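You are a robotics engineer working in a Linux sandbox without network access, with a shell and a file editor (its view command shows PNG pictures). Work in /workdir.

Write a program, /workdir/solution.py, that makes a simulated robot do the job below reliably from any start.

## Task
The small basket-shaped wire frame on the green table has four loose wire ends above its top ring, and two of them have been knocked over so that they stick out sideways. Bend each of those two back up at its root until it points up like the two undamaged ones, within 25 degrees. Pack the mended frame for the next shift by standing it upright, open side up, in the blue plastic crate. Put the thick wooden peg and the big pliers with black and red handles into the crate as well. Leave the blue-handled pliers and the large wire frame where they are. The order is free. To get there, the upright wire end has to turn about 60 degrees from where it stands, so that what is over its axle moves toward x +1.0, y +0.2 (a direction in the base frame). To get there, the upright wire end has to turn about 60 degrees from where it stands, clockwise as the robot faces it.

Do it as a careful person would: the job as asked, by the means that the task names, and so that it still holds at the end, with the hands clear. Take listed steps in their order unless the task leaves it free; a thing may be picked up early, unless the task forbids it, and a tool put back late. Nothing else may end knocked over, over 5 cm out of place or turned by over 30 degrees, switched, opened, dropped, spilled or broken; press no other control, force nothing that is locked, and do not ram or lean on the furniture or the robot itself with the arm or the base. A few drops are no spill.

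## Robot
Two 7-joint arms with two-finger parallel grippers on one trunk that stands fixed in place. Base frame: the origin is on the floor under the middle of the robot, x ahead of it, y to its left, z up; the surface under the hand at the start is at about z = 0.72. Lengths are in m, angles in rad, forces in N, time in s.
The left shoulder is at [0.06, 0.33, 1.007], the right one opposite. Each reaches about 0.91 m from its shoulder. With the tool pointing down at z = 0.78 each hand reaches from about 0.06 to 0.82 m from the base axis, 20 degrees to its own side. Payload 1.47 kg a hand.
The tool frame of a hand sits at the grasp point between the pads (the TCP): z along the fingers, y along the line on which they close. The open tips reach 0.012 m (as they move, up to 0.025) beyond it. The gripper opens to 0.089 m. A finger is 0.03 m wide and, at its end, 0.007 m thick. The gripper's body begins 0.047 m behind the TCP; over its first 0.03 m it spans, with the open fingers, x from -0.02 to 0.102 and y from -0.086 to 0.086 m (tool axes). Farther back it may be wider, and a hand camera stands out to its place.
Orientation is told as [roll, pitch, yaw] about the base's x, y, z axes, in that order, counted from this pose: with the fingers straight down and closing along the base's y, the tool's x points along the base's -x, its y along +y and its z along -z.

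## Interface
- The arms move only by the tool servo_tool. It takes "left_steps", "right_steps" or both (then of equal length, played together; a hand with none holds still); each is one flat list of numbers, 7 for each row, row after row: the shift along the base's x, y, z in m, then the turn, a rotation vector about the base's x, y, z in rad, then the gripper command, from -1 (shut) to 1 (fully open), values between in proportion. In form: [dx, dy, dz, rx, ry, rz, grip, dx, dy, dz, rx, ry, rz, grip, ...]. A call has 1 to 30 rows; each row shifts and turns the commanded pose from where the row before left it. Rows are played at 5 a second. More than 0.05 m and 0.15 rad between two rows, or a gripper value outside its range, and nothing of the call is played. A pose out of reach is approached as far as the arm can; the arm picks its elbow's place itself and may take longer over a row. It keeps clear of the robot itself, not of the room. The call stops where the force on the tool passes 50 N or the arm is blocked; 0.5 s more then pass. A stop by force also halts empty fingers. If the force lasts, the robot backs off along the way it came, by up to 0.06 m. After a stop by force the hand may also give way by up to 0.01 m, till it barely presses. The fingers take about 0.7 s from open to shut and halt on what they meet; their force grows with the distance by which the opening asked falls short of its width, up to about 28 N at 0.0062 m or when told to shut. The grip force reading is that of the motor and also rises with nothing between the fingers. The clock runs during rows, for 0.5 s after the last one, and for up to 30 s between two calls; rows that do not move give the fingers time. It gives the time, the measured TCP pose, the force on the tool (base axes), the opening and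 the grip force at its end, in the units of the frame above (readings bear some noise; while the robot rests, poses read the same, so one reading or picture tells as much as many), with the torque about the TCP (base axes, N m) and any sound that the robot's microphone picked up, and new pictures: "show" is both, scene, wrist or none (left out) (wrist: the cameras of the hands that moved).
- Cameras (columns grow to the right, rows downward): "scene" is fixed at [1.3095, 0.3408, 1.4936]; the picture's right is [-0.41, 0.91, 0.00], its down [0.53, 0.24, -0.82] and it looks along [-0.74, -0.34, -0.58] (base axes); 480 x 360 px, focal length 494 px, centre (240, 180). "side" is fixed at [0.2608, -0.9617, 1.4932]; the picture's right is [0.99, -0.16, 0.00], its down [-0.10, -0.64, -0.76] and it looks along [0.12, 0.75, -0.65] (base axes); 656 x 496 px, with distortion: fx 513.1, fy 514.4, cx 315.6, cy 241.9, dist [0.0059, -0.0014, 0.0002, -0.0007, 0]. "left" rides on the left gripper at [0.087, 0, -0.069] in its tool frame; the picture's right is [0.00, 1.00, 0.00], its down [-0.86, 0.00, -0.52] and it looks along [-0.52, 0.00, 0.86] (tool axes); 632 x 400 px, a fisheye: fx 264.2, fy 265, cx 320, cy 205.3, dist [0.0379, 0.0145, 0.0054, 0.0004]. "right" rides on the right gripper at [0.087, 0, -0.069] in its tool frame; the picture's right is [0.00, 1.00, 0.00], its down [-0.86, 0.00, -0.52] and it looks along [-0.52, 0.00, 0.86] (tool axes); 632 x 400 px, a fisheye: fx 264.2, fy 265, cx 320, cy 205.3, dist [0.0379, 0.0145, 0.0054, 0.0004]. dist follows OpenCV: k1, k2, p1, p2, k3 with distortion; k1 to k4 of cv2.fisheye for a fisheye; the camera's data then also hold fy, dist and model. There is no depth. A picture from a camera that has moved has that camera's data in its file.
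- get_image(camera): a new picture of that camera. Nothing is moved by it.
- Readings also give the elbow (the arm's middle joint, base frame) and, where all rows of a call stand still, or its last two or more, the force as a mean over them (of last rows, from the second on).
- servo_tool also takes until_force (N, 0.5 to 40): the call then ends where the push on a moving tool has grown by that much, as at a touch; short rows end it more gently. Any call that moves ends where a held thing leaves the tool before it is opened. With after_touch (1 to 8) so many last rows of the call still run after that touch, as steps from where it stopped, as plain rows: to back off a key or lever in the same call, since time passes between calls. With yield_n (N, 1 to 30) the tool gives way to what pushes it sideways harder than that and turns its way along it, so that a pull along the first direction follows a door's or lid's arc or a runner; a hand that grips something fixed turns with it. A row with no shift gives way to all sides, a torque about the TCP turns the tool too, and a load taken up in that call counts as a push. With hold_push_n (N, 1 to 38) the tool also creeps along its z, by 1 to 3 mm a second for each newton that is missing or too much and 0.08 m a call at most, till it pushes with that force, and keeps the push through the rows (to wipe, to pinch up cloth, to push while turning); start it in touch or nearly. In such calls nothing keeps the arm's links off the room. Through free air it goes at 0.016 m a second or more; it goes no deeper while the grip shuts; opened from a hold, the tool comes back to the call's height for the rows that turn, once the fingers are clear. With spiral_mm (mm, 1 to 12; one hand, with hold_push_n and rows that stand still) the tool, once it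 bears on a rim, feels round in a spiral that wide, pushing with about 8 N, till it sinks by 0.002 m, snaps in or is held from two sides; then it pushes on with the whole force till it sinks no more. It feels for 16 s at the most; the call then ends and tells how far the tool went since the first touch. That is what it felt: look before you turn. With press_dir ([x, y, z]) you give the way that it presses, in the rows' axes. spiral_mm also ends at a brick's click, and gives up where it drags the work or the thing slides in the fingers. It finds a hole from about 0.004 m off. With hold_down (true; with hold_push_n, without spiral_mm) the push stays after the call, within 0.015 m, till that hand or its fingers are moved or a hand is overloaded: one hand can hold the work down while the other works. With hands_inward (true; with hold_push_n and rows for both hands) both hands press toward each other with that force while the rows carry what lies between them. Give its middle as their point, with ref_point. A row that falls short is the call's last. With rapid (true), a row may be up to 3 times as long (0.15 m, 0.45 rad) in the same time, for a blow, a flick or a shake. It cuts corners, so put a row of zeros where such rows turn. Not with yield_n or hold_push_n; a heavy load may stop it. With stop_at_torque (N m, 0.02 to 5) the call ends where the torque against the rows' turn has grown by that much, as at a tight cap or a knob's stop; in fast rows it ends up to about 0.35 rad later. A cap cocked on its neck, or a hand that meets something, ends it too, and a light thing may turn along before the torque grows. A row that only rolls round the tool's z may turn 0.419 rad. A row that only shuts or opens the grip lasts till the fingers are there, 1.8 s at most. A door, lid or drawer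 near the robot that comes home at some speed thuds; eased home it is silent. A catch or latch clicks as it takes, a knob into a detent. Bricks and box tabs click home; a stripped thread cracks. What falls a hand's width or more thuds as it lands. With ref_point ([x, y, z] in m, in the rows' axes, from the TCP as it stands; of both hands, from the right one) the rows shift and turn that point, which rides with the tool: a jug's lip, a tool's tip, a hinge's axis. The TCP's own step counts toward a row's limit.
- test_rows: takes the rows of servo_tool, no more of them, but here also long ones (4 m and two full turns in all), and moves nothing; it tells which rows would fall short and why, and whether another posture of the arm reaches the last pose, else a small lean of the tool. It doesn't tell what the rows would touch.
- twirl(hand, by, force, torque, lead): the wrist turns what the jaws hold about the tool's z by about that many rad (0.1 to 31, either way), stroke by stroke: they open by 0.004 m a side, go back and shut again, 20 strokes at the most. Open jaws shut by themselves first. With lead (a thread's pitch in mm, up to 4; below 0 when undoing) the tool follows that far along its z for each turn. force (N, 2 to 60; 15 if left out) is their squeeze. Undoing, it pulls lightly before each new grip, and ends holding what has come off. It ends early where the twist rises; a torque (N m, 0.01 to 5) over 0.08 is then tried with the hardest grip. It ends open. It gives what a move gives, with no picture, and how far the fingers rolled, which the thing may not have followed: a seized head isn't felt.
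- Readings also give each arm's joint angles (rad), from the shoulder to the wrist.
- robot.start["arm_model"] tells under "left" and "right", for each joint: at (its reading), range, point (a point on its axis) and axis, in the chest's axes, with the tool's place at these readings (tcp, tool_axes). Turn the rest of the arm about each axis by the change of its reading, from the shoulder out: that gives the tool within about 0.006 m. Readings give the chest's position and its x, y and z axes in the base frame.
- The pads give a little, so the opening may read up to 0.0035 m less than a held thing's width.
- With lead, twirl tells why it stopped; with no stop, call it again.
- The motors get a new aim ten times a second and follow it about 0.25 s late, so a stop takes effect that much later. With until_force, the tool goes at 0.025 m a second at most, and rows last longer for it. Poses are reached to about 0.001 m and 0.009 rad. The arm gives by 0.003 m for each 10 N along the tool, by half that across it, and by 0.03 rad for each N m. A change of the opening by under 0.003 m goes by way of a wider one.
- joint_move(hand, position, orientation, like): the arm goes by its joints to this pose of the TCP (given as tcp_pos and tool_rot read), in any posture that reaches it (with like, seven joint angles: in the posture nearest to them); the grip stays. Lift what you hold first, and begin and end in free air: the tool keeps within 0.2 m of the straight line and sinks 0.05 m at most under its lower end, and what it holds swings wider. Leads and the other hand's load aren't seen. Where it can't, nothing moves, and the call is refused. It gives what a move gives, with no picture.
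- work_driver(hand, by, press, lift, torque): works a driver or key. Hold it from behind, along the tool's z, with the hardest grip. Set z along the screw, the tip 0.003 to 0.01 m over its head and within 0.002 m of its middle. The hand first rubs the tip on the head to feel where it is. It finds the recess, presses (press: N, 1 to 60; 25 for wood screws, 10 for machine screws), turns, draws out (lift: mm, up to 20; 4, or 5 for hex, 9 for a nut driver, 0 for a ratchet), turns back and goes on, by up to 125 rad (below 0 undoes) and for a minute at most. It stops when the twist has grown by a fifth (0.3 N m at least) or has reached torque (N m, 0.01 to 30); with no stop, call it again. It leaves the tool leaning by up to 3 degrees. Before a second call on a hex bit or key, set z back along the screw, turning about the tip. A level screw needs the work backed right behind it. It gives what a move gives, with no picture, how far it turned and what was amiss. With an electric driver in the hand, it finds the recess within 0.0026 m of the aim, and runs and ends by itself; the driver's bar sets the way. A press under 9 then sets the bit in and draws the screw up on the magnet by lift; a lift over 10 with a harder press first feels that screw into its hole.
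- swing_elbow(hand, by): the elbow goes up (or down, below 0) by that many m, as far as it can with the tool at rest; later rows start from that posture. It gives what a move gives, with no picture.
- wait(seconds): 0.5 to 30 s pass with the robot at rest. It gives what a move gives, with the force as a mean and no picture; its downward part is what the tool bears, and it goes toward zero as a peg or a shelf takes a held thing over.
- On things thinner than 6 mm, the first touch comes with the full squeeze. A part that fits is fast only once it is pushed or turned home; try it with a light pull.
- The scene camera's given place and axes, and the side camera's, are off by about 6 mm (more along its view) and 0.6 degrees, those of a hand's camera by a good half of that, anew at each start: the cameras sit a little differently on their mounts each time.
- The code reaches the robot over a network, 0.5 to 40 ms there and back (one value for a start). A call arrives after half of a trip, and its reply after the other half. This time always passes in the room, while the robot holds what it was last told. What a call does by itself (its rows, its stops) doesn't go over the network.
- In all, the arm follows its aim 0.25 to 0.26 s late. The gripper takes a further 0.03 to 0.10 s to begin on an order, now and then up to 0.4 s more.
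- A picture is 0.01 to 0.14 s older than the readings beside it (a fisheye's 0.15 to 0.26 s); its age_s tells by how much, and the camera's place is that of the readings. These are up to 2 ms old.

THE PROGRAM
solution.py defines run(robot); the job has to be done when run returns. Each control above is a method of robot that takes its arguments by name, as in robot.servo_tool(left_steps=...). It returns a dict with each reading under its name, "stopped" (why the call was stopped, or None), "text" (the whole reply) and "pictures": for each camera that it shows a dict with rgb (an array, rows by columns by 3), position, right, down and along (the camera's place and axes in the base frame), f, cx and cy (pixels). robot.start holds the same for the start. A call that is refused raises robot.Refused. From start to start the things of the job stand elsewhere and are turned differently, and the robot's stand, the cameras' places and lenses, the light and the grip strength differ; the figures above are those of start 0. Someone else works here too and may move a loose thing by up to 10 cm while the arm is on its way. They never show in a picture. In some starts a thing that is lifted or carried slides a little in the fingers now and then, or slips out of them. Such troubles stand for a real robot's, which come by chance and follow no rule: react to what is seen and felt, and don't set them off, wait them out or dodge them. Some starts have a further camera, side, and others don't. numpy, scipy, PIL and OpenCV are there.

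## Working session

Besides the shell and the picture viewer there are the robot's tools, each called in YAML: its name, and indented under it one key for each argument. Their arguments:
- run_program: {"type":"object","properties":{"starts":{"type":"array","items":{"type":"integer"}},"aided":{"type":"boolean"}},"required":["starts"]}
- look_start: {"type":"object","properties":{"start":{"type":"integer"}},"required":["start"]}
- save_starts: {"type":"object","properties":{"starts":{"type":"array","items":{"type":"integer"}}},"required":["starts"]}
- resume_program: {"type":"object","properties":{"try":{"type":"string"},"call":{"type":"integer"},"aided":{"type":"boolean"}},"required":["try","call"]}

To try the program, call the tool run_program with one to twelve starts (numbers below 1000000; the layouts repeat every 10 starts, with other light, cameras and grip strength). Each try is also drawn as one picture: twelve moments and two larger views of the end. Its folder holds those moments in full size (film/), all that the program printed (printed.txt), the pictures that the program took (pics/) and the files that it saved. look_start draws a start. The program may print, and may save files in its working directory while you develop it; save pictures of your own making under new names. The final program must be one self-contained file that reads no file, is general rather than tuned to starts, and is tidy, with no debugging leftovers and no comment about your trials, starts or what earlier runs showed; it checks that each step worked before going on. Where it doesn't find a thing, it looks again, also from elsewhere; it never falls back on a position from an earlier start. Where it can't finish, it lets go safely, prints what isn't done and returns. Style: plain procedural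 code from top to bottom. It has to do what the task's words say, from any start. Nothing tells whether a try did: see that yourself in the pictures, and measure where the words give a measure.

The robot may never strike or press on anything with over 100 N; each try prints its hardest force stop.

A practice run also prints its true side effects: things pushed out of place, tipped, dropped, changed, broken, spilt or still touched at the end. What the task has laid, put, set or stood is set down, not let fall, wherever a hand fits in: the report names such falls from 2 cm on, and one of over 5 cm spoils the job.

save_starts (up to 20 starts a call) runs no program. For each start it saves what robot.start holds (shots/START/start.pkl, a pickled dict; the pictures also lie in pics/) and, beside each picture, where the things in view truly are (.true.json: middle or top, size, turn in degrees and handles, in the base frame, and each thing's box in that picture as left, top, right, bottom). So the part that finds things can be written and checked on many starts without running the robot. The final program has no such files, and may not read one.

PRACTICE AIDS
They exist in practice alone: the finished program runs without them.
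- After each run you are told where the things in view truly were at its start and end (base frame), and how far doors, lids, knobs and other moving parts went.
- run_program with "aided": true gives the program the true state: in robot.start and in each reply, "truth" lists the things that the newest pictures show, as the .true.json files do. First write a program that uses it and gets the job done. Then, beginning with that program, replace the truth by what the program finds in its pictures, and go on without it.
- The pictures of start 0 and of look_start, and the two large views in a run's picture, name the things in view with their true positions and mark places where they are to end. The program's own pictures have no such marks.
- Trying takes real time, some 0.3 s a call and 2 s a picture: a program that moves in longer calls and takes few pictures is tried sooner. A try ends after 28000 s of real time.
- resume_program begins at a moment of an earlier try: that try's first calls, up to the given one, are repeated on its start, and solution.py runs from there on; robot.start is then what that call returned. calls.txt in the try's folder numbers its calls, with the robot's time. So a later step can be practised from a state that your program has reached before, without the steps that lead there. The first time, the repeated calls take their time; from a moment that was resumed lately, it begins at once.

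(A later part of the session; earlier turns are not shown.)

run_program:
  starts: [94,100,101,102,103,104,105,106,107,108,109]
  aided: false

```text
start 94: the program ran to its end; ended at 436 s after 275 calls; force stops 0; side effects: none; picture: runs/043_start94/film.png
truly, at the start (base frame, m): small started wire frame middle [0.54, 0.0, 0.77], turned 180.0 degrees; crate top [0.581, 0.309, 0.733], turned 180.0 degrees; thick wooden mandrel middle [0.529, -0.196, 0.78], turned 122.0 degrees; combination pliers middle [0.261, -0.501, 0.728], turned -91.0 degrees; raised wire end tip middle [0.514, -0.443, 0.987], turned to -0.0 degrees (shut 0.0, open 178.0); raised wire end middle middle [0.495, -0.458, 0.977], turned to 0.0 degrees (shut 0.0, open 178.0); pliers handle middle [0.343, 0.062, 0.726], turned to 6.0 degrees (shut 0.0, open 32.0); small blue pliers middle [0.319, 0.05, 0.727], turned -85.0 degrees
truly, at the end (base frame, m): small started wire frame middle [0.651, 0.314, 0.784], turned 121.0 degrees; crate top [0.581, 0.309, 0.733], turned 180.0 degrees; thick wooden mandrel middle [0.453, 0.287, 0.793], turned 47.0 degrees; combination pliers middle [0.509, 0.293, 0.741], turned -90.0 degrees; raised wire end middle [0.48, -0.467, 0.966], turned to -0.0 degrees (shut 0.0, open 178.0); raised wire end middle middle [0.495, -0.458, 0.977], turned to 0.0 degrees (shut 0.0, open 178.0); raised wire end tip middle [0.514, -0.443, 0.987], turned to -0.0 degrees (shut 0.0, open 178.0); straight wire end tip middle [0.493, -0.348, 0.869], turned to -0.0 degrees (shut 0.0, open 178.0); short hooked wire end middle middle [0.682, -0.51, 0.988], turned to 0.0 degrees (shut 0.0, open 178.0); short hooked wire end tip middle [0.693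, -0.511, 0.997], turned to -0.0 degrees (shut 0.0, open 178.0); large wire frame middle [0.606, -0.516, 0.87], turned 180.0 degrees; wire S-hook middle [0.41, 0.62, 0.722], turned -55.0 degrees; steel parts dish middle [0.33, 0.73, 0.741], turned 180.0 degrees; long cut length of wire middle [0.27, 0.395, 0.721]; middle cut length of wire middle [0.339, 0.38, 0.721]; small wire hoop middle [0.5, 0.53, 0.721], turned 180.0 degrees
truly, parts that move: raised wire end tip turns from 0 (shut) to 178 (open) degrees: -0 at the start, -0 to -0 on the way, -0 at the end; raised wire end middle turns from 0 (shut) to 178 (open) degrees: 0 at the start, 0 to 0 on the way, 0 at the end; pliers handle turns from 0 (shut) to 32 (open) degrees: 6 at the start, -0 to 6 on the way, -0 at the end; pliers handle turns from 0 (shut) to 32 (open) degrees: 1 at the start, 1 to 1 on the way, 1 at the end; pliers handle turns from 0 (shut) to 32 (open) degrees: 6 at the start, 6 to 6 on the way, 6 at the end; raised wire end turns from 0 (shut) to 178 (open) degrees: -0 at the start, -0 to -0 on the way, -0 at the end; short hooked wire end middle turns from 0 (shut) to 178 (open) degrees: 0 at the start, 0 to 0 on the way, 0 at the end; short hooked wire end tip turns from 0 (shut) to 178 (open) degrees: -0 at the start, -0 to -0 on the way, -0 at the end

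start 100: the program ran to its end; ended at 524 s after 339 calls; force stops 0; side effects: none; picture: runs/043_start100/film.png
truly, at the start (base frame, m): small started wire frame middle [0.64, -0.05, 0.77], turned 180.0 degrees; crate top [0.681, 0.259, 0.733], turned 180.0 degrees; thick wooden mandrel middle [0.37, -0.233, 0.78], turned 87.0 degrees; combination pliers middle [0.423, -0.469, 0.728], turned -98.0 degrees
truly, at the end (base frame, m): small started wire frame middle [0.752, 0.26, 0.784], turned -149.0 degrees; crate top [0.681, 0.259, 0.733], turned 180.0 degrees; thick wooden mandrel middle [0.549, 0.228, 0.793], turned -3.0 degrees; combination pliers middle [0.456, -0.547, 0.728], turned -46.0 degrees; raised wire end middle [0.58, -0.517, 0.966], turned to -0.0 degrees (shut 0.0, open 178.0); raised wire end middle middle [0.595, -0.508, 0.977], turned to 0.0 degrees (shut 0.0, open 178.0); raised wire end tip middle [0.614, -0.493, 0.987], turned to -0.0 degrees (shut 0.0, open 178.0); steel parts dish middle [0.43, 0.68, 0.741], turned 180.0 degrees; pliers handle middle [0.469, -0.517, 0.728], turned to 4.4 degrees (shut 0.0, open 32.0)
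truly, parts that move: pliers handle turns from 0 (shut) to 32 (open) degrees: 1 at the start, 1 to 6 on the way, 4.4 at the end; pliers handle turns from 0 (shut) to 32 (open) degrees: 6 at the start, 6 to 6 on the way, 6 at the end; pliers handle turns from 0 (shut) to 32 (open) degrees: 1 at the start, 1 to 1 on the way, 1 at the end; raised wire end turns from 0 (shut) to 178 (open) degrees: -0 at the start, -0 to -0 on the way, -0 at the end; raised wire end middle turns from 0 (shut) to 178 (open) degrees: 0 at the start, 0 to 0 on the way, 0 at the end; raised wire end tip turns from 0 (shut) to 178 (open) degrees: -0 at the start, -0 to -0 on the way, -0 at the end; short hooked wire end middle turns from 0 (shut) to 178 (open) degrees: 0 at the start, 0 to 0 on the way, 0 at the end; upright wire end tip turns from 0 (shut) to 178 (open) degrees: -0 at the start, -0 to 1.1 on the way, 0.1 at the end
Trouble: the hand met something on its way to the pliers
Trouble: neither hand gets at the pliers
Trouble: neither hand gets at the pliers
Trouble: neither hand gets at the pliers
Trouble: neither hand gets at the pliers
Trouble: neither hand gets at the pliers
Trouble: neither hand gets at the pliers
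Trouble: neither hand gets at the pliers
Trouble: neither hand gets at the pliers
Trouble: neither hand gets at the pliers
Trouble: neither hand gets at the pliers
Trouble: neither hand gets at the pliers
Trouble: neither hand gets at the pliers
Trouble: neither hand gets at the pliers
Trouble: neither hand gets at the pliers
Trouble: neither hand gets at the pliers
Trouble: neither hand gets at the pliers
Not done: packing the pliers

start 101: the program ran to its end; ended at 551 s after 342 calls; force stops 0; side effects: none; picture: runs/043_start101/film.png
truly, at the start (base frame, m): small started wire frame middle [0.64, 0.05, 0.77], turned 180.0 degrees; crate top [0.681, 0.359, 0.733], turned 180.0 degrees; thick wooden mandrel middle [0.737, -0.137, 0.78], turned -18.0 degrees; combination pliers middle [0.397, -0.518, 0.728], turned 86.0 degrees
truly, at the end (base frame, m): small started wire frame middle [0.75, 0.359, 0.784], turned -57.0 degrees; crate top [0.681, 0.359, 0.733], turned 180.0 degrees; thick wooden mandrel middle [0.545, 0.33, 0.793], turned 12.0 degrees; combination pliers middle [0.627, 0.379, 0.742], turned 91.0 degrees; raised wire end middle [0.58, -0.417, 0.966], turned to -0.0 degrees (shut 0.0, open 178.0); raised wire end middle middle [0.595, -0.408, 0.977], turned to 0.0 degrees (shut 0.0, open 178.0); raised wire end tip middle [0.614, -0.393, 0.987], turned to -0.0 degrees (shut 0.0, open 178.0); long cut length of wire middle [0.37, 0.445, 0.721]; short cut length of wire middle [0.404, 0.41, 0.721]; middle cut length of wire middle [0.439, 0.43, 0.721]
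truly, parts that move: pliers handle turns from 0 (shut) to 32 (open) degrees: 1 at the start, -0 to 6 on the way, 0 at the end; pliers handle turns from 0 (shut) to 32 (open) degrees: 1 at the start, 1 to 1 on the way, 1 at the end; pliers handle turns from 0 (shut) to 32 (open) degrees: 6 at the start, 6 to 6 on the way, 6 at the end; raised wire end middle turns from 0 (shut) to 178 (open) degrees: 0 at the start, 0 to 0 on the way, 0 at the end; raised wire end tip turns from 0 (shut) to 178 (open) degrees: -0 at the start, -0 to -0 on the way, -0 at the end; upright wire end tip turns from 0 (shut) to 178 (open) degrees: -0 at the start, -0 to -0 on the way, -0 at the end; upright wire end middle turns from 0 (shut) to 178 (open) degrees: 0 at the start, 0 to 0 on the way, -0 at the end; upright wire end tip turns from 0 (shut) to 178 (open) degrees: -0 at the start, -0 to -0 on the way, -0 at the end
Trouble: the hand met something on its way to the pliers

start 102: the program ran to its end; ended at 410 s after 247 calls; force stops 0; side effects: none; picture: runs/043_start102/film.png
truly, at the start (base frame, m): small started wire frame middle [0.59, 0.0, 0.77], turned 180.0 degrees; crate top [0.631, 0.309, 0.733], turned 180.0 degrees; thick wooden mandrel middle [0.625, -0.155, 0.78], turned -143.0 degrees; combination pliers middle [0.364, -0.282, 0.728], turned -82.0 degrees; raised wire end tip middle [0.564, -0.443, 0.987], turned to -0.0 degrees (shut 0.0, open 178.0); raised wire end middle middle [0.545, -0.458, 0.977], turned to 0.0 degrees (shut 0.0, open 178.0); pliers handle middle [0.388, -0.264, 0.728], turned to 1.0 degrees (shut 0.0, open 32.0); small blue pliers middle [0.369, 0.05, 0.727], turned -85.0 degrees; pliers handle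 middle [0.393, 0.062, 0.726], turned to 6.0 degrees (shut 0.0, open 32.0)
truly, at the end (base frame, m): small started wire frame middle [0.704, 0.311, 0.784], turned 115.0 degrees; crate top [0.631, 0.309, 0.733], turned 180.0 degrees; thick wooden mandrel middle [0.503, 0.296, 0.793], turned 97.0 degrees; combination pliers middle [0.561, 0.306, 0.741], turned -91.0 degrees; raised wire end middle [0.53, -0.467, 0.966], turned to -0.0 degrees (shut 0.0, open 178.0); raised wire end middle middle [0.545, -0.458, 0.977], turned to 0.0 degrees (shut 0.0, open 178.0); raised wire end tip middle [0.564, -0.443, 0.987], turned to -0.0 degrees (shut 0.0, open 178.0); straight wire end tip middle [0.543, -0.348, 0.869], turned to -0.0 degrees (shut 0.0, open 178.0); steel parts dish middle [0.38, 0.73, 0.741], turned 180.0 degrees; long cut length of wire middle [0.32, 0.395, 0.721]; wire S-hook middle [0.46, 0.62, 0.722], turned -55.0 degrees; middle cut length of wire middle [0.389, 0.38, 0.721]
truly, parts that move: raised wire end tip turns from 0 (shut) to 178 (open) degrees: -0 at the start, -0 to -0 on the way, -0 at the end; raised wire end middle turns from 0 (shut) to 178 (open) degrees: 0 at the start, 0 to 0 on the way, 0 at the end; pliers handle turns from 0 (shut) to 32 (open) degrees: 1 at the start, -0 to 1 on the way, -0 at the end; pliers handle turns from 0 (shut) to 32 (open) degrees: 6 at the start, 6 to 6 on the way, 6 at the end; pliers handle turns from 0 (shut) to 32 (open) degrees: 6 at the start, -0 to 6 on the way, -0 at the end; raised wire end turns from 0 (shut) to 178 (open) degrees: -0 at the start, -0 to -0 on the way, -0 at the end; short hooked wire end middle turns from 0 (shut) to 178 (open) degrees: 0 at the start, 0 to 0 on the way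, 0 at the end; upright wire end tip turns from 0 (shut) to 178 (open) degrees: -0 at the start, -0 to -0 on the way, -0 at the end

start 103: the program ran to its end; ended at 478 s after 294 calls; force stops 0; side effects: none; picture: runs/043_start103/film.png
truly, at the start (base frame, m): small started wire frame middle [0.54, 0.0, 0.77], turned 180.0 degrees; crate top [0.581, 0.309, 0.733], turned 180.0 degrees; thick wooden mandrel middle [0.574, -0.229, 0.78], turned 136.0 degrees; combination pliers middle [0.298, -0.547, 0.728], turned -63.0 degrees; raised wire end tip middle [0.514, -0.443, 0.987], turned to -0.0 degrees (shut 0.0, open 178.0); raised wire end middle middle [0.495, -0.458, 0.977], turned to 0.0 degrees (shut 0.0, open 178.0); pliers handle middle [0.343, 0.062, 0.726], turned to 6.0 degrees (shut 0.0, open 32.0); small blue pliers middle [0.319, 0.05, 0.727], turned -85.0 degrees; plastic crate middle [0.581, 0.308, 0.806], turned 180.0 degrees; short cut length of wire middle [0.304, 0.36, 0.721]; middle cut length of wire middle [0.339, 0.38, 0.721]; long cut length of wire middle [0.27, 0.395, 0.721]
truly, at the end (base frame, m): small started wire frame middle [0.657, 0.31, 0.784], turned -148.0 degrees; crate top [0.581, 0.305, 0.733], turned -180.0 degrees; thick wooden mandrel middle [0.452, 0.325, 0.793], turned 13.0 degrees; combination pliers middle [0.511, 0.28, 0.741], turned -100.0 degrees; raised wire end middle [0.48, -0.467, 0.966], turned to -0.0 degrees (shut 0.0, open 178.0); raised wire end middle middle [0.495, -0.458, 0.977], turned to 0.0 degrees (shut 0.0, open 178.0); raised wire end tip middle [0.514, -0.443, 0.987], turned to -0.0 degrees (shut 0.0, open 178.0); short hooked wire end middle middle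 [0.682, -0.51, 0.988], turned to 0.0 degrees (shut 0.0, open 178.0); upright wire end tip middle [0.593, 0.372, 0.9], turned to 0.4 degrees (shut 0.0, open 178.0); short hooked wire end tip middle [0.693, -0.511, 0.997], turned to -0.0 degrees (shut 0.0, open 178.0); large wire frame middle [0.606, -0.516, 0.87], turned 180.0 degrees; steel parts dish middle [0.33, 0.73, 0.741], turned 180.0 degrees; upright wire end middle middle [0.594, 0.37, 0.868], turned to -0.9 degrees (shut 0.0, open 178.0); long cut length of wire middle [0.27, 0.395, 0.721]; middle cut length of wire middle [0.339, 0.38, 0.721]; short cut length of wire middle [0.304, 0.36, 0.721]
truly, parts that move: raised wire end tip turns from 0 (shut) to 178 (open) degrees: -0 at the start, -0 to -0 on the way, -0 at the end; raised wire end middle turns from 0 (shut) to 178 (open) degrees: 0 at the start, 0 to 0 on the way, 0 at the end; pliers handle turns from 0 (shut) to 32 (open) degrees: 6 at the start, -0 to 6 on the way, 0 at the end; pliers handle turns from 0 (shut) to 32 (open) degrees: 6 at the start, 6 to 6 on the way, 6 at the end; pliers handle turns from 0 (shut) to 32 (open) degrees: 1 at the start, 1 to 1 on the way, 1 at the end; short hooked wire end middle turns from 0 (shut) to 178 (open) degrees: 0 at the start, 0 to 0 on the way, 0 at the end; raised wire end turns from 0 (shut) to 178 (open) degrees: -0 at the start, -0 to -0 on the way, -0 at the end; upright wire end tip turns from 0 (shut) to 178 (open) degrees: -0 at the start, -0 to 0.5 on the way, 0.4 at the end
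Trouble: the pliers slipped out of the fingers
Trouble: the pliers slipped out of the fingers

start 104: the program ran to its end; ended at 441 s after 270 calls; force stops 0; side effects: none; picture: runs/043_start104/film.png
truly, at the start (base frame, m): small started wire frame middle [0.54, 0.0, 0.77], turned 180.0 degrees; crate top [0.581, 0.309, 0.733], turned 180.0 degrees; thick wooden mandrel middle [0.529, -0.196, 0.78], turned 122.0 degrees; combination pliers middle [0.261, -0.501, 0.728], turned -91.0 degrees; raised wire end tip middle [0.514, -0.443, 0.987], turned to -0.0 degrees (shut 0.0, open 178.0); raised wire end middle middle [0.495, -0.458, 0.977], turned to 0.0 degrees (shut 0.0, open 178.0); pliers handle middle [0.343, 0.062, 0.726], turned to 6.0 degrees (shut 0.0, open 32.0); small blue pliers middle [0.319, 0.05, 0.727], turned -85.0 degrees; plastic crate middle [0.581, 0.308, 0.806], turned 180.0 degrees
truly, at the end (base frame, m): small started wire frame middle [0.657, 0.3, 0.784], turned -146.0 degrees; crate top [0.581, 0.309, 0.733], turned 180.0 degrees; thick wooden mandrel middle [0.448, 0.279, 0.793], turned 46.0 degrees; combination pliers middle [0.51, 0.3, 0.741], turned -90.0 degrees; raised wire end middle [0.48, -0.467, 0.966], turned to -0.0 degrees (shut 0.0, open 178.0); raised wire end middle middle [0.495, -0.458, 0.977], turned to 0.0 degrees (shut 0.0, open 178.0); raised wire end tip middle [0.514, -0.443, 0.987], turned to -0.0 degrees (shut 0.0, open 178.0); straight wire end tip middle [0.493, -0.348, 0.869], turned to -0.0 degrees (shut 0.0, open 178.0); short hooked wire end middle middle [0.682, -0.51, 0.988], turned to 0.0 degrees (shut 0.0, open 178.0); short hooked wire end tip middle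 [0.693, -0.511, 0.997], turned to -0.0 degrees (shut 0.0, open 178.0); upright wire end tip middle [0.591, 0.358, 0.9], turned to 0.2 degrees (shut 0.0, open 178.0); large wire frame middle [0.606, -0.516, 0.87], turned 180.0 degrees; steel parts dish middle [0.33, 0.73, 0.741], turned 180.0 degrees; long cut length of wire middle [0.27, 0.395, 0.721]; upright wire end middle middle [0.592, 0.358, 0.868], turned to -0.1 degrees (shut 0.0, open 178.0); middle cut length of wire middle [0.339, 0.38, 0.721]
truly, parts that move: raised wire end tip turns from 0 (shut) to 178 (open) degrees: -0 at the start, -0 to -0 on the way, -0 at the end; raised wire end middle turns from 0 (shut) to 178 (open) degrees: 0 at the start, 0 to 0 on the way, 0 at the end; pliers handle turns from 0 (shut) to 32 (open) degrees: 6 at the start, -0 to 6 on the way, 0 at the end; pliers handle turns from 0 (shut) to 32 (open) degrees: 1 at the start, 1 to 1 on the way, 1 at the end; pliers handle turns from 0 (shut) to 32 (open) degrees: 6 at the start, 6 to 6 on the way, 6 at the end; raised wire end turns from 0 (shut) to 178 (open) degrees: -0 at the start, -0 to -0 on the way, -0 at the end; short hooked wire end middle turns from 0 (shut) to 178 (open) degrees: 0 at the start, 0 to 0 on the way, 0 at the end; short hooked wire end tip turns from 0 (shut) to 178 (open) degrees: -0 at the start, -0 to -0 on the way, -0 at the end
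Trouble: the pliers slipped out of the fingers

start 105: the program ran to its end; ended at 514 s after 335 calls; force stops 0; side effects: none; picture: runs/043_start105/film.png
truly, at the start (base frame, m): small started wire frame middle [0.66, -0.125, 0.77], turned 164.0 degrees; crate top [0.711, 0.233, 0.733], turned 173.0 degrees; thick wooden mandrel middle [0.415, -0.231, 0.78], turned -4.0 degrees; combination pliers middle [0.394, -0.612, 0.728], turned -94.0 degrees; small blue pliers middle [0.419, 0.0, 0.727], turned -85.0 degrees; pliers handle middle [0.443, 0.012, 0.726], turned to 6.0 degrees (shut 0.0, open 32.0); raised wire end tip middle [0.614, -0.493, 0.987], turned to -0.0 degrees (shut 0.0, open 178.0); raised wire end middle middle [0.595, -0.508, 0.977], turned to 0.0 degrees (shut 0.0, open 178.0); short cut length of wire middle [0.404, 0.31, 0.721]
truly, at the end (base frame, m): small started wire frame middle [0.782, 0.216, 0.784], turned -154.0 degrees; crate top [0.711, 0.233, 0.733], turned 173.0 degrees; thick wooden mandrel middle [0.586, 0.289, 0.794], turned 139.0 degrees; combination pliers middle [0.481, -0.618, 0.728], turned -68.0 degrees; raised wire end middle [0.58, -0.517, 0.966], turned to -0.0 degrees (shut 0.0, open 178.0); raised wire end middle middle [0.595, -0.508, 0.977], turned to 0.0 degrees (shut 0.0, open 178.0); raised wire end tip middle [0.614, -0.493, 0.987], turned to -0.0 degrees (shut 0.0, open 178.0); steel parts dish middle [0.43, 0.68, 0.741], turned 180.0 degrees; pliers handle middle [0.499, -0.596, 0.728], turned to -0.0 degrees (shut 0.0, open 32.0)
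truly, parts that move: pliers handle turns from 0 (shut) to 32 (open) degrees: 6 at the start, -0 to 6 on the way, -0 at the end; raised wire end tip turns from 0 (shut) to 178 (open) degrees: -0 at the start, -0 to -0 on the way, -0 at the end; raised wire end middle turns from 0 (shut) to 178 (open) degrees: 0 at the start, 0 to 0 on the way, 0 at the end; pliers handle turns from 0 (shut) to 32 (open) degrees: 1 at the start, 1 to 1 on the way, 1 at the end; pliers handle turns from 0 (shut) to 32 (open) degrees: 6 at the start, 6 to 6 on the way, 6 at the end; raised wire end turns from 0 (shut) to 178 (open) degrees: -0 at the start, -0 to -0 on the way, -0 at the end; short hooked wire end middle turns from 0 (shut) to 178 (open) degrees: 0 at the start, 0 to 0 on the way, 0 at the end; upright wire end tip turns from 0 (shut) to 178 (open) degrees: -0 at the start, -0 to -0 on the way, -0 at the end
Trouble: the picture does not show the pliers between the fingers
Trouble: neither hand gets at the pliers
Trouble: neither hand gets at the pliers
Trouble: neither hand gets at the pliers
Trouble: neither hand gets at the pliers
Trouble: neither hand gets at the pliers
Trouble: neither hand gets at the pliers
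Trouble: neither hand gets at the pliers
Trouble: neither hand gets at the pliers
Trouble: neither hand gets at the pliers
Trouble: neither hand gets at the pliers
Trouble: neither hand gets at the pliers
Trouble: neither hand gets at the pliers
Trouble: neither hand gets at the pliers
Trouble: neither hand gets at the pliers
Trouble: neither hand gets at the pliers
Trouble: neither hand gets at the pliers
Not done: packing the pliers

start 106: the program ran to its end; ended at 402 s after 269 calls; force stops 0; side effects: none; picture: runs/043_start106/film.png
truly, at the start (base frame, m): small started wire frame middle [0.54, 0.05, 0.77], turned 180.0 degrees; crate top [0.581, 0.359, 0.733], turned 180.0 degrees; thick wooden mandrel middle [0.571, -0.105, 0.78], turned 142.0 degrees; combination pliers middle [0.315, -0.305, 0.728], turned -89.0 degrees; upright wire end tip middle [0.506, 0.191, 0.85], turned to -0.0 degrees (shut 0.0, open 178.0); raised wire end tip middle [0.514, -0.393, 0.987], turned to -0.0 degrees (shut 0.0, open 178.0); upright wire end middle middle [0.513, 0.163, 0.836], turned to 0.0 degrees (shut 0.0, open 178.0); raised wire end middle middle [0.495, -0.408, 0.977], turned to 0.0 degrees (shut 0.0, open 178.0); small blue pliers middle [0.319, 0.1, 0.727], turned -85.0 degrees; pliers handle middle [0.343, 0.112, 0.726], turned to 6.0 degrees (shut 0.0, open 32.0)
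truly, at the end (base frame, m): small started wire frame middle [0.651, 0.343, 0.784], turned 118.0 degrees; crate top [0.581, 0.359, 0.733], turned 180.0 degrees; thick wooden mandrel middle [0.453, 0.329, 0.793], turned 142.0 degrees; combination pliers middle [0.511, 0.345, 0.741], turned -92.0 degrees; raised wire end middle [0.48, -0.417, 0.966], turned to -0.0 degrees (shut 0.0, open 178.0); raised wire end middle middle [0.495, -0.408, 0.977], turned to 0.0 degrees (shut 0.0, open 178.0); raised wire end tip middle [0.514, -0.393, 0.987], turned to -0.0 degrees (shut 0.0, open 178.0); upright wire end tip middle [0.594, 0.407, 0.89], turned to 1.3 degrees (shut 0.0, open 178.0); straight wire end tip middle [0.493, -0.298, 0.869], turned to -0.0 degrees (shut 0.0, open 178.0); straight wire end middle middle [0.499, -0.304, 0.86], turned to -0.0 degrees (shut 0.0, open 178.0); short hooked wire end middle middle [0.682, -0.46, 0.988], turned to 0.0 degrees (shut 0.0, open 178.0); long cut length of wire middle [0.27, 0.445, 0.721]; middle cut length of wire middle [0.339, 0.43, 0.721]; short hooked wire end tip middle [0.693, -0.461, 0.997], turned to -0.0 degrees (shut 0.0, open 178.0); large wire frame middle [0.606, -0.466, 0.87], turned 180.0 degrees; short cut length of wire middle [0.304, 0.41, 0.721]
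truly, parts that move: upright wire end tip turns from 0 (shut) to 178 (open) degrees: -0 at the start, -0 to 1.3 on the way, 1.3 at the end; raised wire end tip turns from 0 (shut) to 178 (open) degrees: -0 at the start, -0 to -0 on the way, -0 at the end; upright wire end middle turns from 0 (shut) to 178 (open) degrees: 0 at the start, -1.1 to 0 on the way, -1.1 at the end; raised wire end middle turns from 0 (shut) to 178 (open) degrees: 0 at the start, 0 to 0 on the way, 0 at the end; pliers handle turns from 0 (shut) to 32 (open) degrees: 6 at the start, -0 to 6 on the way, -0 at the end; raised wire end turns from 0 (shut) to 178 (open) degrees: -0 at the start, -0 to -0 on the way, -0 at the end; short hooked wire end middle turns from 0 (shut) to 178 (open) degrees: 0 at the start, 0 to 0 on the way, 0 at the end; short hooked wire end tip turns from 0 (shut) to 178 (open) degrees: -0 at the start, -0 to -0 on the way, -0 at the end
Trouble: the picture no longer shows the frame in place

start 107: the program ran to its end; ended at 1377 s after 674 calls; force stops 0; side effects: pliers on the floor; picture: runs/043_start107/film.png
truly, at the start (base frame, m): small started wire frame middle [0.567, -0.018, 0.77], turned 172.0 degrees; crate top [0.631, 0.309, 0.733], turned 180.0 degrees; thick wooden mandrel middle [0.664, -0.195, 0.78], turned 72.0 degrees; combination pliers middle [0.346, -0.542, 0.728], turned -81.0 degrees; raised wire end middle middle [0.545, -0.458, 0.977], turned to 0.0 degrees (shut 0.0, open 178.0)
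truly, at the end (base frame, m): small started wire frame middle [0.703, 0.308, 0.784], turned -148.0 degrees; crate top [0.631, 0.309, 0.733], turned 180.0 degrees; thick wooden mandrel middle [0.54, 0.248, 0.753], turned -180.0 degrees; combination pliers middle [0.168, -0.72, 0.014], turned 51.0 degrees; raised wire end middle [0.53, -0.467, 0.966], turned to -0.0 degrees (shut 0.0, open 178.0); raised wire end middle middle [0.545, -0.458, 0.977], turned to 0.0 degrees (shut 0.0, open 178.0); raised wire end tip middle [0.564, -0.443, 0.987], turned to -0.0 degrees (shut 0.0, open 178.0); straight wire end tip middle [0.543, -0.348, 0.869], turned to -0.0 degrees (shut 0.0, open 178.0); steel parts dish middle [0.38, 0.73, 0.741], turned 180.0 degrees; long cut length of wire middle [0.32, 0.395, 0.721]; wire S-hook middle [0.46, 0.62, 0.722], turned -55.0 degrees; middle cut length of wire middle [0.389, 0.38, 0.721]; upright wire end tip middle [0.64, 0.369, 0.9], turned to 0.4 degrees (shut 0.0, open 178.0); short cut length of wire middle [0.354, 0.36, 0.721]
truly, parts that move: raised wire end middle turns from 0 (shut) to 178 (open) degrees: 0 at the start, 0 to 0 on the way, 0 at the end; pliers handle turns from 0 (shut) to 32 (open) degrees: 1 at the start, 1 to 32 on the way, 6 at the end; pliers handle turns from 0 (shut) to 32 (open) degrees: 1 at the start, 1 to 1 on the way, 1 at the end; pliers handle turns from 0 (shut) to 32 (open) degrees: 6 at the start, 6 to 6 on the way, 6 at the end; raised wire end turns from 0 (shut) to 178 (open) degrees: -0 at the start, -0 to -0 on the way, -0 at the end; raised wire end tip turns from 0 (shut) to 178 (open) degrees: -0 at the start, -0 to -0 on the way, -0 at the end; short hooked wire end middle turns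 from 0 (shut) to 178 (open) degrees: 0 at the start, 0 to 0 on the way, 0 at the end; upright wire end tip turns from 0 (shut) to 178 (open) degrees: -0 at the start, -0 to -0 on the way, -0 at the end
Trouble: the hand met something on its way to the pliers
Trouble: the pliers slipped out of the fingers
Trouble: no picture shows the pliers
Trouble: no picture shows the pliers
Trouble: the peg slipped out of the fingers
Trouble: no way for a hand to get there
Trouble: the pliers could not be measured
Trouble: no way for a hand to get there
Trouble: no picture shows the pliers
Trouble: the pliers could not be measured
Trouble: the pliers could not be measured
Not done: packing the pliers

start 108: the program ran to its end; ended at 539 s after 328 calls; force stops 0; side effects: none; picture: runs/043_start108/film.png
truly, at the start (base frame, m): small started wire frame middle [0.54, 0.0, 0.77], turned 180.0 degrees; crate top [0.581, 0.309, 0.733], turned 180.0 degrees; thick wooden mandrel middle [0.31, -0.09, 0.78], turned 34.0 degrees; combination pliers middle [0.294, -0.616, 0.728], turned -122.0 degrees; raised wire end tip middle [0.514, -0.443, 0.987], turned to -0.0 degrees (shut 0.0, open 178.0); raised wire end middle middle [0.495, -0.458, 0.977], turned to 0.0 degrees (shut 0.0, open 178.0)
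truly, at the end (base frame, m): small started wire frame middle [0.652, 0.298, 0.784], turned -149.0 degrees; crate top [0.581, 0.309, 0.733], turned 180.0 degrees; thick wooden mandrel middle [0.453, 0.277, 0.793], turned 34.0 degrees; combination pliers middle [0.511, 0.294, 0.741], turned -90.0 degrees; raised wire end middle [0.48, -0.467, 0.966], turned to -0.0 degrees (shut 0.0, open 178.0); raised wire end middle middle [0.495, -0.458, 0.977], turned to 0.0 degrees (shut 0.0, open 178.0); raised wire end tip middle [0.514, -0.443, 0.987], turned to -0.0 degrees (shut 0.0, open 178.0); short hooked wire end middle middle [0.682, -0.51, 0.988], turned to 0.0 degrees (shut 0.0, open 178.0); short hooked wire end tip middle [0.693, -0.511, 0.997], turned to -0.0 degrees (shut 0.0, open 178.0); upright wire end tip middle [0.589, 0.36, 0.9], turned to 0.1 degrees (shut 0.0, open 178.0); large wire frame middle [0.606, -0.516, 0.87], turned 180.0 degrees; steel parts dish middle [0.33, 0.73, 0.741], turned 180.0 degrees; upright wire end middle middle [0.59, 0.359, 0.868], turned to -0.1 degrees (shut 0.0, open 178.0); long cut length of wire middle [0.27, 0.395, 0.721]; short cut length of wire middle [0.304, 0.36, 0.721]; small wire hoop middle [0.5, 0.53, 0.721], turned 180.0 degrees
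truly, parts that move: raised wire end tip turns from 0 (shut) to 178 (open) degrees: -0 at the start, -0 to -0 on the way, -0 at the end; raised wire end middle turns from 0 (shut) to 178 (open) degrees: 0 at the start, 0 to 0 on the way, 0 at the end; pliers handle turns from 0 (shut) to 32 (open) degrees: 1 at the start, -0 to 6 on the way, -0 at the end; pliers handle turns from 0 (shut) to 32 (open) degrees: 1 at the start, 1 to 1 on the way, 1 at the end; pliers handle turns from 0 (shut) to 32 (open) degrees: 6 at the start, 6 to 6 on the way, 6 at the end; raised wire end turns from 0 (shut) to 178 (open) degrees: -0 at the start, -0 to -0 on the way, -0 at the end; short hooked wire end middle turns from 0 (shut) to 178 (open) degrees: 0 at the start, 0 to 0 on the way, 0 at the end; short hooked wire end tip turns from 0 (shut) to 178 (open) degrees: -0 at the start, -0 to -0 on the way, -0 at the end

start 109: the program ran to its end; ended at 531 s after 300 calls; force stops 0; side effects: none; picture: runs/043_start109/film.png
truly, at the start (base frame, m): small started wire frame middle [0.59, 0.0, 0.77], turned 180.0 degrees; crate top [0.631, 0.309, 0.733], turned 180.0 degrees; thick wooden mandrel middle [0.656, -0.262, 0.78], turned -155.0 degrees; combination pliers middle [0.365, -0.469, 0.728], turned 92.0 degrees
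truly, at the end (base frame, m): small started wire frame middle [0.703, 0.307, 0.784], turned -147.0 degrees; crate top [0.631, 0.309, 0.733], turned 180.0 degrees; thick wooden mandrel middle [0.498, 0.278, 0.793], turned -65.0 degrees; combination pliers middle [0.58, 0.327, 0.742], turned 90.0 degrees; raised wire end middle [0.53, -0.467, 0.966], turned to -0.0 degrees (shut 0.0, open 178.0); raised wire end middle middle [0.545, -0.458, 0.977], turned to 0.0 degrees (shut 0.0, open 178.0); raised wire end tip middle [0.564, -0.443, 0.987], turned to -0.0 degrees (shut 0.0, open 178.0); straight wire end tip middle [0.543, -0.348, 0.869], turned to -0.0 degrees (shut 0.0, open 178.0); long cut length of wire middle [0.32, 0.395, 0.721]; wire S-hook middle [0.46, 0.62, 0.722], turned -55.0 degrees; middle cut length of wire middle [0.389, 0.38, 0.721]; upright wire end tip middle [0.639, 0.367, 0.9], turned to 0.2 degrees (shut 0.0, open 178.0); short cut length of wire middle [0.354, 0.36, 0.721]
truly, parts that move: pliers handle turns from 0 (shut) to 32 (open) degrees: 1 at the start, 0 to 6 on the way, 0 at the end; pliers handle turns from 0 (shut) to 32 (open) degrees: 1 at the start, 1 to 1 on the way, 1 at the end; pliers handle turns from 0 (shut) to 32 (open) degrees: 6 at the start, 6 to 6 on the way, 6 at the end; raised wire end turns from 0 (shut) to 178 (open) degrees: -0 at the start, -0 to -0 on the way, -0 at the end; raised wire end middle turns from 0 (shut) to 178 (open) degrees: 0 at the start, 0 to 0 on the way, 0 at the end; raised wire end tip turns from 0 (shut) to 178 (open) degrees: -0 at the start, -0 to -0 on the way, -0 at the end; short hooked wire end middle turns from 0 (shut) to 178 (open) degrees: 0 at the start, 0 to 0 on the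 way, 0 at the end; upright wire end tip turns from 0 (shut) to 178 (open) degrees: -0 at the start, -0 to -0 on the way, -0 at the end
```

```bash
cd /workdir; grep -n "def hand_boxes" -A22 solution.py
```

```text
137:def hand_boxes(opening):
138-    """Boxes (lower corner, upper corner) that hold the hand, in its tool frame."""
139-    half, knuckle = opening / 2, 0.058 + 0.03 * np.sqrt(opening / 0.089)
140-    tip = 0.025 - 0.013 * (opening / 0.089) ** 2
141-    return np.array([
142-        [[-0.016, half, -0.022], [0.016, half + 0.012, tip]],
143-        [[-0.016, -half - 0.012, -0.022], [0.016, -half, tip]],
144-        [[-0.016, half, -0.047], [0.016, half + 0.028, -0.018]],
145-        [[-0.016, -half - 0.028, -0.047], [0.016, -half, -0.018]],
146-        [[-0.016, -knuckle, -0.085], [0.016, knuckle, -0.047]],
147-        [[-0.036, -0.053, -0.16], [0.036, 0.053, -0.047]],
148-        [[-0.06, -0.02, -0.118], [-0.036, 0.02, -0.076]],
149-        [[0.07, -0.015, -0.1], [0.106, 0.015, -0.06]],
150-        [[0.036, -0.007, -0.125], [0.075, 0.007, -0.088]],
151-        [[-0.05, -0.055, -0.3], [0.05, 0.055, -0.16]]])
152-
153-
154-def prepare(pic, place, axes, opening):
155-    """Add colour layers and a wire filter to the picture of a hand that has this place, axes and opening."""
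156-    pic = dict(pic)
157-    rgb = cv2.GaussianBlur(pic["rgb"].astype(np.float32), (0, 0), 0.6)
158-    r, g, b = np.moveaxis(rgb + 4, -1, 0)
159-    valid = (cv2.GaussianBlur(rgb.max(2), (0, 0), 1.5) > 8).astype(np.uint8)
```

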